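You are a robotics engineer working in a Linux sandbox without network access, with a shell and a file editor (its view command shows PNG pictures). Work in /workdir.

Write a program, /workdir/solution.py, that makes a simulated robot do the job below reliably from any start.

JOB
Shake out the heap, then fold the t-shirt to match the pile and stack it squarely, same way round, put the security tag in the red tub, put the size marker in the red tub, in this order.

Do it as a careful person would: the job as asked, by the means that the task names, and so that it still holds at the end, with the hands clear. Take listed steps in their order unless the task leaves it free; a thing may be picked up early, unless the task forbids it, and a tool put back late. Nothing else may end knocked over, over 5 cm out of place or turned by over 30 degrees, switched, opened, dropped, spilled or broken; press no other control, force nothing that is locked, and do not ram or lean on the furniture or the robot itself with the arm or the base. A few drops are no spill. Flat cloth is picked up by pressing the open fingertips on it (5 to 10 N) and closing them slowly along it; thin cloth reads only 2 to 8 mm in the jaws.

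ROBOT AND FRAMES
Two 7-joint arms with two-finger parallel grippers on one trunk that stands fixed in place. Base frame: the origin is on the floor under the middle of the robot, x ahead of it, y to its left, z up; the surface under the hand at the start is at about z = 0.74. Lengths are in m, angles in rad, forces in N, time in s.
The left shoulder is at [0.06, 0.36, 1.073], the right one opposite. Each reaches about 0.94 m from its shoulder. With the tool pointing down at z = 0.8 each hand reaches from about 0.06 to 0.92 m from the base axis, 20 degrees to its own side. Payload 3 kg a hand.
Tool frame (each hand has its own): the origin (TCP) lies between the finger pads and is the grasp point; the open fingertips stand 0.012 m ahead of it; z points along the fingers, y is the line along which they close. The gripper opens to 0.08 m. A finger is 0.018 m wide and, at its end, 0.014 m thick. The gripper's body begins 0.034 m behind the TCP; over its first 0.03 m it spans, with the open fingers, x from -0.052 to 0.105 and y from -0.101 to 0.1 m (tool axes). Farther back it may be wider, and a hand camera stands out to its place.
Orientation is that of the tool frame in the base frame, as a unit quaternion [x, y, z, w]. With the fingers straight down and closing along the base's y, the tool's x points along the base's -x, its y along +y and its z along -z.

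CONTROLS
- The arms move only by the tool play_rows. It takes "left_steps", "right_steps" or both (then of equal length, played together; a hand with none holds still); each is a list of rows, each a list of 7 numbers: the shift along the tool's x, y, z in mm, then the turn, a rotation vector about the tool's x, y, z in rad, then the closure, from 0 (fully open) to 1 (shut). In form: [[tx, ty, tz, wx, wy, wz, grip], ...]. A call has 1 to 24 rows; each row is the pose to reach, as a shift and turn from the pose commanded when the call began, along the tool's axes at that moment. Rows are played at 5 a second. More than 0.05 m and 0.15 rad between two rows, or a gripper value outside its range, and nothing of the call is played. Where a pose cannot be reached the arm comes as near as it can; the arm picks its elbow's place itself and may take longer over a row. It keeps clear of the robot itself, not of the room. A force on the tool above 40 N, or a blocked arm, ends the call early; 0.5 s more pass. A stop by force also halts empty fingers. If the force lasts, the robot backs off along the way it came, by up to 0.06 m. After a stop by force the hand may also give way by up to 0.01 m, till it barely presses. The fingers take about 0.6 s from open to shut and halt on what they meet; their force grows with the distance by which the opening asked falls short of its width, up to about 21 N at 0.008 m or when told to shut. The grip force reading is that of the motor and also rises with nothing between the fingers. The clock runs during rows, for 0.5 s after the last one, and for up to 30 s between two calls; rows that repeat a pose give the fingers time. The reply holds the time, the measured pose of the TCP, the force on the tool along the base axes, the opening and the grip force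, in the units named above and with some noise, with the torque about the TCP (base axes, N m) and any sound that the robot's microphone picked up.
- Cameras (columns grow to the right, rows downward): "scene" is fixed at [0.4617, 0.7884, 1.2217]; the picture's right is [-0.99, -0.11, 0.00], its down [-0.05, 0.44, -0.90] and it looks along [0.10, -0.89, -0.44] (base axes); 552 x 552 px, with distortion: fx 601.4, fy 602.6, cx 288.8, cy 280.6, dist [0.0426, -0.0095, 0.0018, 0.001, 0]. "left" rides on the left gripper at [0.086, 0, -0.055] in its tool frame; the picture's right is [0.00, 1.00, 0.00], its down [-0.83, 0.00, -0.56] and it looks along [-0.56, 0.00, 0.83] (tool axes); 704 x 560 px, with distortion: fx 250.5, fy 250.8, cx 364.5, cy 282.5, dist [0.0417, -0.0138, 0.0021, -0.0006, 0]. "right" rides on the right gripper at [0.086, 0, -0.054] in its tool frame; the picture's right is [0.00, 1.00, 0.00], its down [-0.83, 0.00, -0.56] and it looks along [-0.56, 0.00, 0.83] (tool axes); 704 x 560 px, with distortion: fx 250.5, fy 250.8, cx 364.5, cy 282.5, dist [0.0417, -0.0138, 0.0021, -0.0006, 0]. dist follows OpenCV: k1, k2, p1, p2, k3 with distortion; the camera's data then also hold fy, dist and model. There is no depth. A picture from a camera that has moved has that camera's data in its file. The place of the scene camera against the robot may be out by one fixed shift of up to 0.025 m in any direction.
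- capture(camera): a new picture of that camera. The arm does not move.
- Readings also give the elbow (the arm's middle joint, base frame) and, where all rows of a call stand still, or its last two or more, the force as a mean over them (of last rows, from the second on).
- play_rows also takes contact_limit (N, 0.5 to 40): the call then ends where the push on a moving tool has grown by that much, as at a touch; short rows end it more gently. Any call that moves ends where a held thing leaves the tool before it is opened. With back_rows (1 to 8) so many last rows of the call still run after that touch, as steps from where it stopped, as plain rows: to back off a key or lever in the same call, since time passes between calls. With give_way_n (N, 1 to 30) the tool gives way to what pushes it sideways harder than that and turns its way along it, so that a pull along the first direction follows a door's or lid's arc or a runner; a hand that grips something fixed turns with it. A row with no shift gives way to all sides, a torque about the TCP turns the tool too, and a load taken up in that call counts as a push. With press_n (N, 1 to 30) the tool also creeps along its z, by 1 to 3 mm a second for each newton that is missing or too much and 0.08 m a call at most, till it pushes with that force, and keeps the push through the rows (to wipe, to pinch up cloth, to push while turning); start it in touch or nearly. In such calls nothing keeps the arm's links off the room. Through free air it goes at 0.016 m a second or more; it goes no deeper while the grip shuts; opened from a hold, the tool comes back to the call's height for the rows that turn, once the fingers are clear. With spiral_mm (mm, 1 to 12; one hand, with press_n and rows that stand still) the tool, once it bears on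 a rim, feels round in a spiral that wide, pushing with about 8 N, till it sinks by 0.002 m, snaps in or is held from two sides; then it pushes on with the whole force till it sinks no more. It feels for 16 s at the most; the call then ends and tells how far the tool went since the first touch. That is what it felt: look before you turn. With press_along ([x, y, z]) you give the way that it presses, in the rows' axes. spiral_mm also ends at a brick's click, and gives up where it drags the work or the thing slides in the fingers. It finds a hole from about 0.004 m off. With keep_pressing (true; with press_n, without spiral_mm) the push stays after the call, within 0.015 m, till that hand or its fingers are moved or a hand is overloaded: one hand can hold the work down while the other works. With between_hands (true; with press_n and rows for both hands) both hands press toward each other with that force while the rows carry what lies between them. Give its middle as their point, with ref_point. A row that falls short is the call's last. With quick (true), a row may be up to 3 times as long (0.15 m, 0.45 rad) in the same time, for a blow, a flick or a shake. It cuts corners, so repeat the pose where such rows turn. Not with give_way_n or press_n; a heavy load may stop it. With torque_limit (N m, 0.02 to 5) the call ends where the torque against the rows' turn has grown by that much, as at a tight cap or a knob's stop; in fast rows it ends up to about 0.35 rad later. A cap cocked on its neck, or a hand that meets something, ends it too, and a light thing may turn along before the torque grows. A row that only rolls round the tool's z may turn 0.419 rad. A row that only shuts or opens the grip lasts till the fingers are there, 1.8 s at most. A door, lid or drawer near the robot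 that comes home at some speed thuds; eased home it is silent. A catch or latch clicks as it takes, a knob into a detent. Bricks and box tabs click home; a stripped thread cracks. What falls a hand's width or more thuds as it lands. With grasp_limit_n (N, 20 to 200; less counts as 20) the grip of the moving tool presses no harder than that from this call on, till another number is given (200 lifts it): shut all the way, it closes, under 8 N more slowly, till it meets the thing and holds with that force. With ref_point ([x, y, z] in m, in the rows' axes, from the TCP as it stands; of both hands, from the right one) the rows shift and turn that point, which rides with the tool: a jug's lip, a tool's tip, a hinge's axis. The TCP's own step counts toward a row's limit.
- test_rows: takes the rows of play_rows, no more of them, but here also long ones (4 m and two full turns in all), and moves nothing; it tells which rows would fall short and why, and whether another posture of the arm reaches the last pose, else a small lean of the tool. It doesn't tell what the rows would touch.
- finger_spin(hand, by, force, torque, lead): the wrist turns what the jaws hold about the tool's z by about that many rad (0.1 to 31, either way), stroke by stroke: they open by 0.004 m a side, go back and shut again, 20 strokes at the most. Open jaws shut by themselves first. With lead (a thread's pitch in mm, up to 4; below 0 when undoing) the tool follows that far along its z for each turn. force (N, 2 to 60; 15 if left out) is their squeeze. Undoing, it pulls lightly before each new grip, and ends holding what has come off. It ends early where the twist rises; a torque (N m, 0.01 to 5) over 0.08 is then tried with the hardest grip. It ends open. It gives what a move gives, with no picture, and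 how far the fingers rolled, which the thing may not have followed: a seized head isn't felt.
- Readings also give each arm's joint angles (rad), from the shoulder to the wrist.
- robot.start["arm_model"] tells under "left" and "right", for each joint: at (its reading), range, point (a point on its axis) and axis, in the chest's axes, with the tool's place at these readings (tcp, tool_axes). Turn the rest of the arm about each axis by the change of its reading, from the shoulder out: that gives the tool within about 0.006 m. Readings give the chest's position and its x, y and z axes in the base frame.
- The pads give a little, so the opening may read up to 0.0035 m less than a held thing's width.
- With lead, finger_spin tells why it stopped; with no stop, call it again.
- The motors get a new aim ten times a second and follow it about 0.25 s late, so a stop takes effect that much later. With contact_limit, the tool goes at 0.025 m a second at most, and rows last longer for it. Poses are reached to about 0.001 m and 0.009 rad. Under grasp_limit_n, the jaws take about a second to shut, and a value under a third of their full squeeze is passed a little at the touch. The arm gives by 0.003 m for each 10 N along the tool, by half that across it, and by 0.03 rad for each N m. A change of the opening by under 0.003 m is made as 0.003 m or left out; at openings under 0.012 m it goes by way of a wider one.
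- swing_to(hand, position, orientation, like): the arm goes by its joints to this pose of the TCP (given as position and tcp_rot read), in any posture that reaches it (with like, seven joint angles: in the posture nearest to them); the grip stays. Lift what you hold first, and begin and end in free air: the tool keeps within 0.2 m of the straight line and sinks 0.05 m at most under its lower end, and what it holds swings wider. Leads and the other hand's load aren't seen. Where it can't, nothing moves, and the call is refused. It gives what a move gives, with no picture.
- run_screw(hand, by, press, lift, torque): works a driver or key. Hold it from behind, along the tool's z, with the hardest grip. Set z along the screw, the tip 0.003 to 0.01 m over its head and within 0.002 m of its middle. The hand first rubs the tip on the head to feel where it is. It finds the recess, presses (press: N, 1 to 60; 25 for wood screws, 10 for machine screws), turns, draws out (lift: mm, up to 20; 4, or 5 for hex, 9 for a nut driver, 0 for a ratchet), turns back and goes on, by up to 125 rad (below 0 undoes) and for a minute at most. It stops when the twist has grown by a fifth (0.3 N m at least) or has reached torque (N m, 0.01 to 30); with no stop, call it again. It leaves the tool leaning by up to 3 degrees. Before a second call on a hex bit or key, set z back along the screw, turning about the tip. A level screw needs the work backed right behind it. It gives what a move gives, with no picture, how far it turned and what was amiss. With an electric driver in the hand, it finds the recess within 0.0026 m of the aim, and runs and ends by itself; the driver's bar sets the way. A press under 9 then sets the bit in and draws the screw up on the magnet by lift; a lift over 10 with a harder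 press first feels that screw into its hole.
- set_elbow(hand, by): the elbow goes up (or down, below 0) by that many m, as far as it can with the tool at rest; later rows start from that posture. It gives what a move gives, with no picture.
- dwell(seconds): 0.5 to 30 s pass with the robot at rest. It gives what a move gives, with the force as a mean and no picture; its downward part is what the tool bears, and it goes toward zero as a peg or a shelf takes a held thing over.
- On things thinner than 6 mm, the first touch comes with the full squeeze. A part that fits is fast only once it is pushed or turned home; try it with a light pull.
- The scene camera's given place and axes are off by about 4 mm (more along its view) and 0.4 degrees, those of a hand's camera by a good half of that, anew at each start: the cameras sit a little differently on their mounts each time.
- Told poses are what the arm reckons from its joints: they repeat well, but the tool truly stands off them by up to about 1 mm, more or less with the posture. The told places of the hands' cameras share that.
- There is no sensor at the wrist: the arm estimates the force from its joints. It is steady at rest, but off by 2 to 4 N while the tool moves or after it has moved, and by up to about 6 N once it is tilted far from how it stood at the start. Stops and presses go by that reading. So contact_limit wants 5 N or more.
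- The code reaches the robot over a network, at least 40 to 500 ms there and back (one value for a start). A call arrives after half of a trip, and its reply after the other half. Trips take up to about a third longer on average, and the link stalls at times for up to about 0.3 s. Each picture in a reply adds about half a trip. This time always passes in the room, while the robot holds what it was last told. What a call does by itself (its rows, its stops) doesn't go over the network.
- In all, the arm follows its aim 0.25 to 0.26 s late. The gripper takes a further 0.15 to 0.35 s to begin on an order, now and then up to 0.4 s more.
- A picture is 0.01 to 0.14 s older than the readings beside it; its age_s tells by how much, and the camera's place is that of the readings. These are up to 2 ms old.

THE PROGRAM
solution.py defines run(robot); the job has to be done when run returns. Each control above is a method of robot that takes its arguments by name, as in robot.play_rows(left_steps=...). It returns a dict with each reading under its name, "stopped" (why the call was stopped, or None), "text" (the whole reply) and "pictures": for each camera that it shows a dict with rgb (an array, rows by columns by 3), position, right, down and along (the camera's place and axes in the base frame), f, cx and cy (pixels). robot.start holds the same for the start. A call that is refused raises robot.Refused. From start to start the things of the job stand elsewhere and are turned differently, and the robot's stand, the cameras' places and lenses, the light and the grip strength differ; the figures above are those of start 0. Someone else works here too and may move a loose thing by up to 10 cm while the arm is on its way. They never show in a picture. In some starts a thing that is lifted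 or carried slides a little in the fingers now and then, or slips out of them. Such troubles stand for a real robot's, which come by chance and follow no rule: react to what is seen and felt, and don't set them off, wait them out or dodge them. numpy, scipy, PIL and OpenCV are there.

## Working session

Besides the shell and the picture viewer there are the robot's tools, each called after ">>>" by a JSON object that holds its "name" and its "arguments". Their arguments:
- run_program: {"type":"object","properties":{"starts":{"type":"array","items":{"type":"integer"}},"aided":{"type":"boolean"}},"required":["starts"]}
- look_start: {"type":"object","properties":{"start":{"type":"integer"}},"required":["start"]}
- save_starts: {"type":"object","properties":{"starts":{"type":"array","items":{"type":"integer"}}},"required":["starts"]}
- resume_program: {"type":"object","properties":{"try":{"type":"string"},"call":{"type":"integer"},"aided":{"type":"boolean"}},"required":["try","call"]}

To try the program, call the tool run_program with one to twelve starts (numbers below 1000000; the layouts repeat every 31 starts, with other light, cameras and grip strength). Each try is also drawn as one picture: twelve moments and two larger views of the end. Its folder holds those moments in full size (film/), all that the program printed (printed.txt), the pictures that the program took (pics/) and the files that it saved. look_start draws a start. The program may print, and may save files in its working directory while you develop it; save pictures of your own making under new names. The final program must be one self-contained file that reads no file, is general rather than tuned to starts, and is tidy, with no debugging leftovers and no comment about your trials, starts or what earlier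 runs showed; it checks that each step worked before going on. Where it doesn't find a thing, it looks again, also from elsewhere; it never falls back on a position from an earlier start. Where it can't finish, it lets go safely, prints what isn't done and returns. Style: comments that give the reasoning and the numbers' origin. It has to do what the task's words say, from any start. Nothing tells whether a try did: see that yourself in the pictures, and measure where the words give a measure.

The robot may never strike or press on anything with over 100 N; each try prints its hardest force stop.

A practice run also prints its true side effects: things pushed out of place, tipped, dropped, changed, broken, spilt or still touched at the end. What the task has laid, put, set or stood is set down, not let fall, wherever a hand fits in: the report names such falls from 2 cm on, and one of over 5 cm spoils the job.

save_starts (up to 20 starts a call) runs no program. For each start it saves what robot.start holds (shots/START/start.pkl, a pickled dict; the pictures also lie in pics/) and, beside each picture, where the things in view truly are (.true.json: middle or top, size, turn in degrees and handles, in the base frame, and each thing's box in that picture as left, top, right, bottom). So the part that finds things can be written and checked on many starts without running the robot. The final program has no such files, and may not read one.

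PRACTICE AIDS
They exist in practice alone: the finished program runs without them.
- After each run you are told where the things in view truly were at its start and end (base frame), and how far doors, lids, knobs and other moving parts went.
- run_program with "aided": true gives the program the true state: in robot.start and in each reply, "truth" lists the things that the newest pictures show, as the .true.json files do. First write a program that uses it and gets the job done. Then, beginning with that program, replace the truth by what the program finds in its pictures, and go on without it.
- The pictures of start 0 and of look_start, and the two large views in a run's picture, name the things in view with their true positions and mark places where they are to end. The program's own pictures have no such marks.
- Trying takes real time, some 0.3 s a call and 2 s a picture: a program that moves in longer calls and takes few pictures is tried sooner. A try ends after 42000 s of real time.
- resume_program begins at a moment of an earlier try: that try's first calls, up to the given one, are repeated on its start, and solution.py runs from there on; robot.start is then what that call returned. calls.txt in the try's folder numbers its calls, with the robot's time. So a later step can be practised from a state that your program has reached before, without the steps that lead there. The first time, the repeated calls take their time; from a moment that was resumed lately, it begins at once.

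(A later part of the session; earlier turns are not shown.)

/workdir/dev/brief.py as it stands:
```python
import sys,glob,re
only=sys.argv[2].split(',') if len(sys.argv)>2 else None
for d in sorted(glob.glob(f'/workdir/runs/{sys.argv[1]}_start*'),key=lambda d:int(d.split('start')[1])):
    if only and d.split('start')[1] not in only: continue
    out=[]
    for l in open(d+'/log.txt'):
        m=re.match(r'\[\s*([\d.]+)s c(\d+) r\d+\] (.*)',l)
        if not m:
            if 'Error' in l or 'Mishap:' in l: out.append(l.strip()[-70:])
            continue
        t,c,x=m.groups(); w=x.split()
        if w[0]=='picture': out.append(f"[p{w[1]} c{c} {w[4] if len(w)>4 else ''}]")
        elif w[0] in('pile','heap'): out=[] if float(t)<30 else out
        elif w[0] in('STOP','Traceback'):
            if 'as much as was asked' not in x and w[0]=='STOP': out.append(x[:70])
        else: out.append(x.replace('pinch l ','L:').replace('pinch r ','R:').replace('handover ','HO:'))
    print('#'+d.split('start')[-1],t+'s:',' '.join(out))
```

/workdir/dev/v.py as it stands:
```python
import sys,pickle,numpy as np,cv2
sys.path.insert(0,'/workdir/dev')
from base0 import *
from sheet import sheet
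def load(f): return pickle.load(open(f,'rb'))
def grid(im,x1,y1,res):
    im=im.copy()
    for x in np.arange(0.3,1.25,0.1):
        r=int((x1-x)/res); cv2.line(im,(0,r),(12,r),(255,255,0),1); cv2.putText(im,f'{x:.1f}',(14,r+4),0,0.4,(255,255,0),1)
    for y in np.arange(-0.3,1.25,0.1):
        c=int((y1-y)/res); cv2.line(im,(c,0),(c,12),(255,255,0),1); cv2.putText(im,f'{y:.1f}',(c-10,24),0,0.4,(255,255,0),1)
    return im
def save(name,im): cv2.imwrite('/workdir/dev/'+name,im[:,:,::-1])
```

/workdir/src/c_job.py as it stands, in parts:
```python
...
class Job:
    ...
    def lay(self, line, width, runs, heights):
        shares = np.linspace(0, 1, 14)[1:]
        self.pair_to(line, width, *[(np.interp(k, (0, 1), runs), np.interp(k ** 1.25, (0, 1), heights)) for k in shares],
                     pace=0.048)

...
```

>>> {"name": "resume_program", "arguments": {"try": "030_start26", "call": 77, "aided": true}}

```text
start 26: the program ran to its end; ended at 303 s after 61 calls; force stops 0; side effects: tee is still touched; picture: runs/032_start26/film.png
truly, at the start (base frame, m): blue t-shirt middle [0.668, 0.393, 0.77], its own corners (two of the hem, then the upper outer ends) [[0.598, 0.385, 0.742], [0.653, 0.391, 0.741], [0.705, 0.291, 0.741], [0.609, 0.468, 0.741]], the middle of its top edge [0.755, 0.366, 0.744], 20% lying open; security tag middle [0.52, -0.115, 0.749], turned 163.0 degrees; red tub top [0.647, -0.145, 0.743], turned -93.0 degrees; size marker middle [0.513, -0.182, 0.75], turned -146.0 degrees; folded blue t-shirt middle [0.58, 0.041, 0.771], turned -89.0 degrees; folded blue t-shirt middle [0.59, 0.045, 0.75], turned -91.0 degrees; rim block pack middle [0.545, -0.499, 0.802], turned -85.0 degrees; lint sheet pack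 middle [0.615, -0.499, 0.807], turned -86.0 degrees; red tub middle [0.647, -0.145, 0.762], turned -93.0 degrees; lint sheet pack middle [0.545, -0.582, 0.807], turned -85.0 degrees; display hook middle [0.735, -0.44, 0.807], turned -90.0 degrees; clothes basket middle [0.876, 0.006, 0.765], turned -97.0 degrees; rim block pack middle [0.615, -0.582, 0.802], turned -94.0 degrees; display hook middle [0.735, -0.5, 0.807], turned -90.0 degrees
truly, at the end (base frame, m): blue t-shirt middle [0.473, 0.026, 0.853], its own corners (two of the hem, then the upper outer ends) [[0.662, 0.051, 0.798], [0.598, -0.076, 0.763], [0.485, -0.048, 0.882], [0.454, 0.153, 0.902]], the middle of its top edge [0.414, 0.038, 0.993], 30% lying open; security tag middle [0.52, -0.115, 0.749], turned 163.0 degrees; red tub top [0.647, -0.145, 0.743], turned -93.0 degrees; size marker middle [0.513, -0.182, 0.75], turned -146.0 degrees; folded blue t-shirt middle [0.58, 0.041, 0.771], turned -89.0 degrees; folded blue t-shirt middle [0.59, 0.045, 0.75], turned -91.0 degrees; red tub middle [0.647, -0.145, 0.762], turned -93.0 degrees
```

```bash
cd /workdir; python3 dev/brief.py 032 | sed 's/\[p/\n[p/g' | tail -14; python3 dev/seq.py 5 032:26:5~
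```

```text
[p3 c6 0.94] fit 0.045 [0.438 0.526] -0.3 area 0.138 L:s2:1 g2.4 
[p4 c13 0.79] corner [0.052 0.149] L:h1:1 g2.7 
[p5 c20 0.76] profile 1 0.145 [68, 83, 105, 119, 123, 124] L:s3:4 g3.1 
[p6 c27 0.55] corner [ 0.087 -0.158] L:h0:0 g3.7 
[p7 c34 0.49] profile -1 0.119 [22, 35, 44, 57, 64, 36] strip 0.033 -0.37 0.206 [0.467 0.389] [0.515 0.547] R:s3:7 g3.4 L:n:8 g3.4 
[p8 c42 0.1] plain h0(104,-5,60) h1(112,-93,49) s2(131,-87,340) s3(84,116,357) 
[p9 c44 0.11] right-high h0(125,11,39) h1(110,-92,70) s2(139,-77,363) s3(80,119,338) 
[p10 c46 0.09] left-high h0(74,8,74) h1(71,-57,27) s2(107,-107,316) s3(108,105,379) 
[p11 c48 0.1] narrow h0(94,-10,56) h1(113,-82,48) s2(123,-90,340) s3(88,101,357) 
[p12 c50 0.09] plain2 h0(93,-2,57) h1(109,-93,48) s2(120,-103,338) s3(86,116,357) 
[p13 c52 0.33] sidedrag h0(87,15,10) h1(76,-104,-22) s2(-82,-93,105) s3(-117,112,121) 
[p14 c54 0.1] plain3 h0(91,1,55) h1(120,-93,47) s2(116,-103,336) s3(89,116,357) 
[p15 c57 0.33] fwddrag h0(93,10,5) h1(59,-96,-11) s2(-84,-87,105) s3(-114,116,125) 
[p16 c61 0.3] tiltland h0(83,8,16) h1(17,-117,-19) s2(-86,-89,103) s3(-121,114,121)
```

View /workdir/dev/o.png

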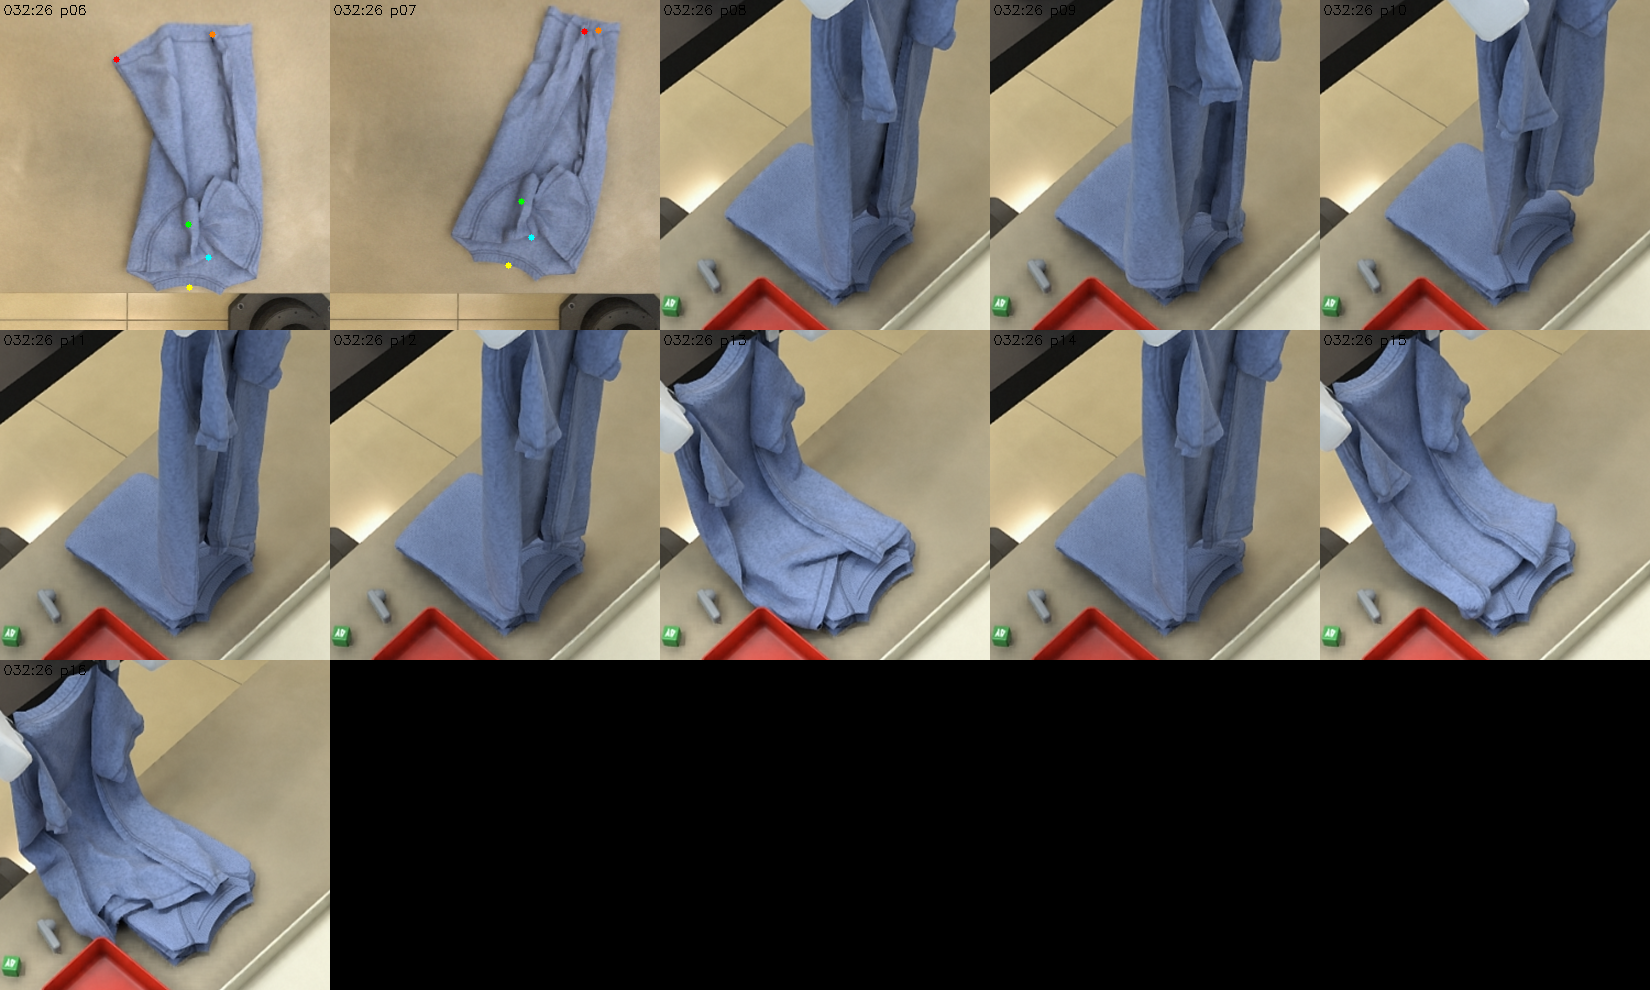

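```bash
cd /workdir
python3 dev/tp.py o.png 4 0.0018 030:9:8-9 030:14:9-10 030:23:L1 030:11:10,13 030:3:13; python3 dev/brief.py 030 23,16,20,0 | cut -c1-1200
```

```text
#0 212.3s: [p3 c11 0.31] L:s3:1 g3.1 HO:g7.1 [p4 c23 0.32] L:h1:4/s2:5 g3.4 taut 0.33 0.414  [p5 c34 0.53] wide area 0.083 depths 0.19 0.2 hem 0.064 L:s2:1 g3.1 taut 0.34 0.417  [p6 c45 0.64] wide area 0.099 depths 0.25 0.24 hem 0.0 [p7 c50 0.67] hem -0.0 [0.456 0.368] [0.576 0.64 ] R:h0:0 g3.7 L:h1:2 g3.1 [p8 c64 0.88] fit 0.063 [0.424 0.536] -0.4 area 0.131 stroke [0.78 0.42] [0.03 0.03] 0.13 [p9 c68 0.88] fit 0.051 [0.439 0.516] -0.25 area 0.133 [p10 c70 0.88] seams 0.101 0.085 h0-left neck [0.446 0.527] shoulder 1 0.198 [0.33 0.24] shoulder -1 0.184 [ 0.34 -0.2 ] L:s3:1 g2.7 [p11 c77 0.69] profile 1 0.145 [101, 103, 98, 101, 107, 108] L:s2:3 g4.4 [p12 c84 0.54] profile -1 0.112 [81, 141, 86, 69, 63, 55] [p13 c86 0.54] strip 0.035 -0.1 0.205 [0.438 0.381] [0.456 0.543] MISHAP swing_to was refused: it found no way there; nothing moved
#16 141.0s: [p4 c13 0.29] L:s2:4/n:5 g0.0 [p5 c18 0.3] L:n:3/s2:5 g2.4 HO:g5.9 [p6 c30 0.31] L:h0:1 g3.8 taut 0.31 0.414  [p7 c41 0.47] wide area 0.072 depths 0.14 0.14 hem 0.13 L:h1:1 g2.1 taut 0.29 0.401 stop [p8 c52 0.59] wide area 0.085 depths 0.21 0.22 hem 0.1 [p9 c58 0.62] L:s3:2/s2:7 g2.4 if _NOW['t']>CAP: raise RuntimeError('cap') RuntimeError: cap
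#20 197.0s: [p3 c11 0.28] L:n:5/s2:7 g2.2 HO:g4.2 [p4 c23 0.29] L:h0:1 g3.1 taut 0.3 0.416  [p5 c34 0.46] wide area 0.068 depths 0.14 0.1 hem 0.089 [p6 c40 0.47] L:s2:1 g3.3 HO:g4.2 [p7 c52 0.29] L:h0:1 g2.2 taut 0.34 0.413  [p8 c63 0.52] wide area 0.076 depths 0.2 0.08 hem 0.054 [p9 c69 0.55] L:n:4 g0.0 [p10 c74 0.55] L:n:5 g0.0 [p11 c79 0.55] L:n:5 g0.0 [p12 c84 0.55] L:n:4 g3.3 if _NOW['t']>CAP: raise RuntimeError('cap') RuntimeError: cap
#23 205.6s: [p4 c13 0.31] L:h1:9 g3.4 HO:g6.2 [p5 c25 0.24] L:s2:1 g2.5 taut 0.25 0.415  [p6 c37 0.3] wide area 0.051 depths 0.09 0.0 hem 0.046 [p7 c43 0.34] L:s3:1/h0:2 g3.8 HO:g6.2 [p8 c55 0.27] L:s2:0 g4.1 taut 0.32 0.414  [p9 c66 0.61] wide area 0.097 depths 0.24 0.22 hem 0.001 [p10 c71 0.64] hem 0.002 [0.46  0.348] [0.584 0.612] R:h0:1 g3.0 L:h1:2 g4.3 [p11 c85 0.78] fit 0.207 [0.435 0.554] -0.52 area 0.113 MISHAP the shirt does not lie flat
```

View /workdir/dev/o.png

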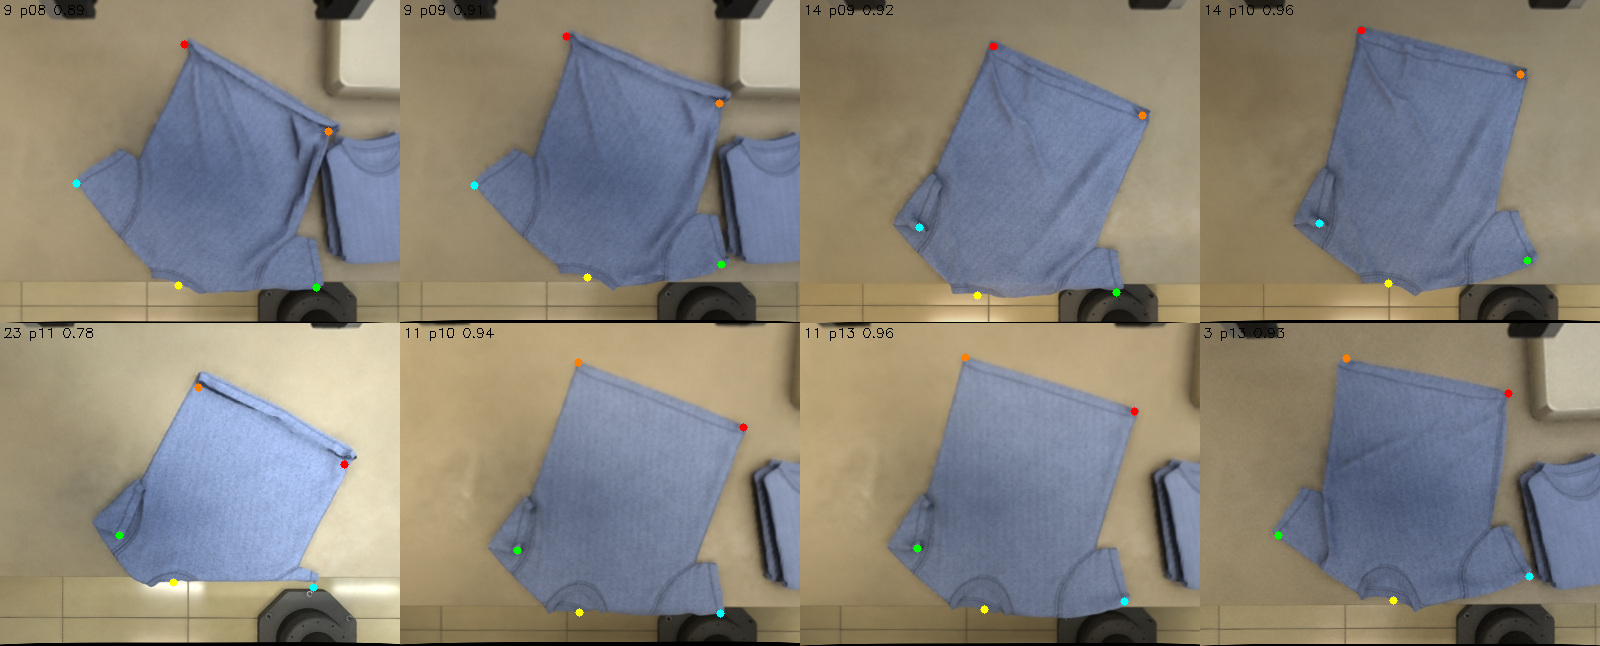

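```bash
cd /workdir && tail -12 runs/030_start14/moves.txt | cut -c1-330; echo; grep -n "press_n': 7" runs/030_start1/moves.txt | cut -c1-260 | tail -5; sed -n '/press_n.: 4/,+1p' runs/030_start11/moves.txt | cut -c1-260
```

```text
67 159.2 {'quick': True} | l n8 [0.7659, 0.4179, 0.7578] gap 0.0794 F [1.0, -0.3, 1.4] q [0.08, 0.944, -0.195, 1.475, 0.236, 0.747, -0.585]
68 161.4 {'press_n': 4} | l n7 [0.8125, 0.4626, 0.7556] gap 0.0794 F [-0.3, -0.6, 6.0] q [0.009, 1.134, -0.223, 1.119, 0.255, 0.918, -0.447]
69 163.6 {'quick': True} | l n7 [0.6581, 0.4994, 1.1175] gap 0.0794 F [1.5, 1.0, 0.7] q [0.082, 0.36, -0.363, 1.45, 0.061, 1.587, -0.278]
71 166.7 {'quick': True} | l n3 [0.4883, 0.5065, 0.9217] gap 0.0794 F [-0.4, 0.7, 1.1] q [0.084, 0.079, -0.389, 2.361, -0.061, 0.953, -0.267]
73 169.9 {'quick': True} | l n7 [0.4707, 0.2611, 0.7633] gap 0.0304 F [0.5, 0.3, 2.1] q [0.346, 0.379, -0.07, 2.608, 0.183, 0.155, -0.12]
74 173.3 {'press_n': 7} | l n4 [0.4709, 0.2608, 0.7551] gap 0.0 F [0.6, 1.3, 5.8] q [0.354, 0.407, -0.077, 2.597, 0.175, 0.141, -0.117]
75 175.6 {} | l n1 [0.4707, 0.2609, 0.7557] gap 0.022 F [0.9, 1.2, 2.7] q [0.356, 0.405, -0.079, 2.597, 0.175, 0.145, -0.117]
76 177.9 {} | l n4 [0.4709, 0.2603, 0.8421] gap 0.022 F [-0.9, 0.5, 1.1] q [0.438, 0.119, -0.188, 2.653, 0.047, 0.374, -0.019]
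77 179.7 {'quick': True} | l n5 [0.4715, 0.2651, 0.7637] gap 0.0301 F [-0.1, 1.1, 3.0] q [0.351, 0.377, -0.082, 2.608, 0.204, 0.157, -0.154]
78 183.0 {'press_n': 7} | l n4 [0.4715, 0.2652, 0.7554] gap 0.0 F [2.7, -0.6, 6.4] q [0.332, 0.405, -0.065, 2.595, 0.213, 0.148, -0.166]
79 184.3 {} | l n1 [0.4716, 0.265, 0.7554] gap 0.022 F [2.4, -1.0, 6.6] q [0.335, 0.405, -0.066, 2.595, 0.211, 0.148, -0.162]
80 185.9 {} | l n4 [0.4719, 0.2653, 0.8446] gap 0.022 F [-0.9, -0.3, 2.0] q [0.421, 0.112, -0.183, 2.653, 0.07, 0.38, -0.056]

48:54 136.4 {'press_n': 7} | l n4 [0.5698, 0.6411, 0.7544] gap 0.0036 F [-0.6, 1.4, 4.8] q [-0.55, 0.651, 0.042, 2.059, -0.059, 0.426, -2.435]
63:72 178.4 {'press_n': 7} | l n4 [0.4597, 0.2963, 0.7546] gap 0.0025 F [-2.4, 2.1, 6.9] q [0.213, 0.386, -0.031, 2.655, 0.101, 0.098, -0.291]
69:79 191.5 {'press_n': 7} | l n4 [0.6087, 0.6726, 0.756] gap 0.0056 F [-1.7, -1.0, 6.5] q [-0.372, 0.754, -0.145, 1.852, 0.192, 0.55, -1.016]
80:93 222.7 {'press_n': 7} | r n4 [0.4407, 0.3972, 0.7588] gap 0.0042 F [0.6, -0.2, 7.6] q [0.899, 1.306, 0.298, 1.021, -0.602, 0.311, -2.822]
82:95 228.3 {'press_n': 7} | l n4 [0.4516, 0.5498, 0.7575] gap 0.0017 F [-1.6, 2.5, 5.5] q [-0.262, 0.419, -0.126, 2.557, 0.307, 0.169, -2.382]
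41 89.9 {'press_n': 4} | l n5 [0.5132, 0.3863, 0.7586] gap 0.0301 F [-0.8, -3.1, 2.7] q [0.171, 0.445, -0.166, 2.491, 0.339, 0.23, 0.504]
42 92.7 {'quick': True} | l n7 [0.6575, 0.5488, 1.1212] gap 0.0801 F [-0.2, -0.6, 2.3] q [0.012, 0.412, -0.379, 1.372, 0.061, 1.616, -0.361]
45 98.1 {'press_n': 4} | l n5 [0.5138, 0.3867, 0.7568] gap 0.0297 F [-0.3, -1.6, 1.8] q [0.119, 0.447, -0.127, 2.494, 0.264, 0.211, 0.56]
46 100.5 {'quick': True} | l n7 [0.6595, 0.5496, 1.12] gap 0.0798 F [-0.3, 0.0, 1.7] q [-0.047, 0.419, -0.307, 1.353, 0.037, 1.625, -0.346]
63 142.8 {'press_n': 4} | l n7 [0.8124, 0.4697, 0.7553] gap 0.0801 F [-1.2, -0.5, 3.9] q [0.024, 1.145, -0.265, 1.108, 0.3, 0.927, -0.475]
64 144.9 {'quick': True} | l n7 [0.6582, 0.4996, 1.1185] gap 0.0801 F [0.5, -0.9, 1.9] q [0.124, 0.361, -0.414, 1.456, 0.075, 1.58, -0.29]
67 150.4 {'press_n': 4} | l n6 [0.8115, 0.4676, 0.7551] gap 0.0801 F [-3.6, -1.4, 2.4] q [0.023, 1.136, -0.257, 1.122, 0.297, 0.918, -0.482]
68 153.3 {'quick': True} | l n7 [0.6616, 0.4976, 1.1187] gap 0.0801 F [-0.2, -0.3, 3.6] q [0.117, 0.386, -0.405, 1.417, 0.077, 1.607, -0.281]
71 159.2 {'press_n': 4} | l n5 [0.8068, 0.4785, 0.756] gap 0.0801 F [-1.6, -3.1, 2.3] q [0.0, 1.121, -0.241, 1.148, 0.281, 0.908, -0.452]
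72 162.1 {'quick': True} | l n7 [0.6598, 0.4989, 1.1181] gap 0.0801 F [-1.8, -0.9, 1.8] q [0.089, 0.375, -0.375, 1.431, 0.07, 1.599, -0.284]
75 168.0 {'press_n': 4} | l n5 [0.8073, 0.4783, 0.7582] gap 0.0801 F [0.1, 0.8, 2.5] q [-0.01, 1.114, -0.222, 1.15, 0.253, 0.902, -0.433]
76 170.1 {'quick': True} | l n7 [0.6582, 0.5001, 1.1183] gap 0.0801 F [1.6, -3.1, 1.9] q [0.068, 0.363, -0.347, 1.443, 0.056, 1.592, -0.278]
79 175.2 {'press_n': 4} | l n5 [0.8063, 0.4773, 0.7562] gap 0.0801 F [-1.2, -2.3, 1.9] q [-0.019, 1.112, -0.206, 1.157, 0.236, 0.897, -0.426]
80 177.4 {'quick': True} | l n7 [0.4709, 0.5161, 0.9182] gap 0.0801 F [0.0, -0.4, 0.9] q [0.077, 0.038, -0.415, 2.426, -0.082, 0.908, -0.29]
99 214.4 {'press_n': 4} | l n5 [0.5172, 0.4644, 0.7578] gap 0.0801 F [-2.6, -2.5, 2.5] q [0.017, 0.469, -0.182, 2.442, 0.335, 0.255, -0.555]
100 216.5 {'quick': True} | l n7 [0.6574, 0.4994, 1.1227] gap 0.0801 F [-2.0, -0.6, 3.1] q [0.087, 0.365, -0.372, 1.433, 0.063, 1.604, -0.278]
```

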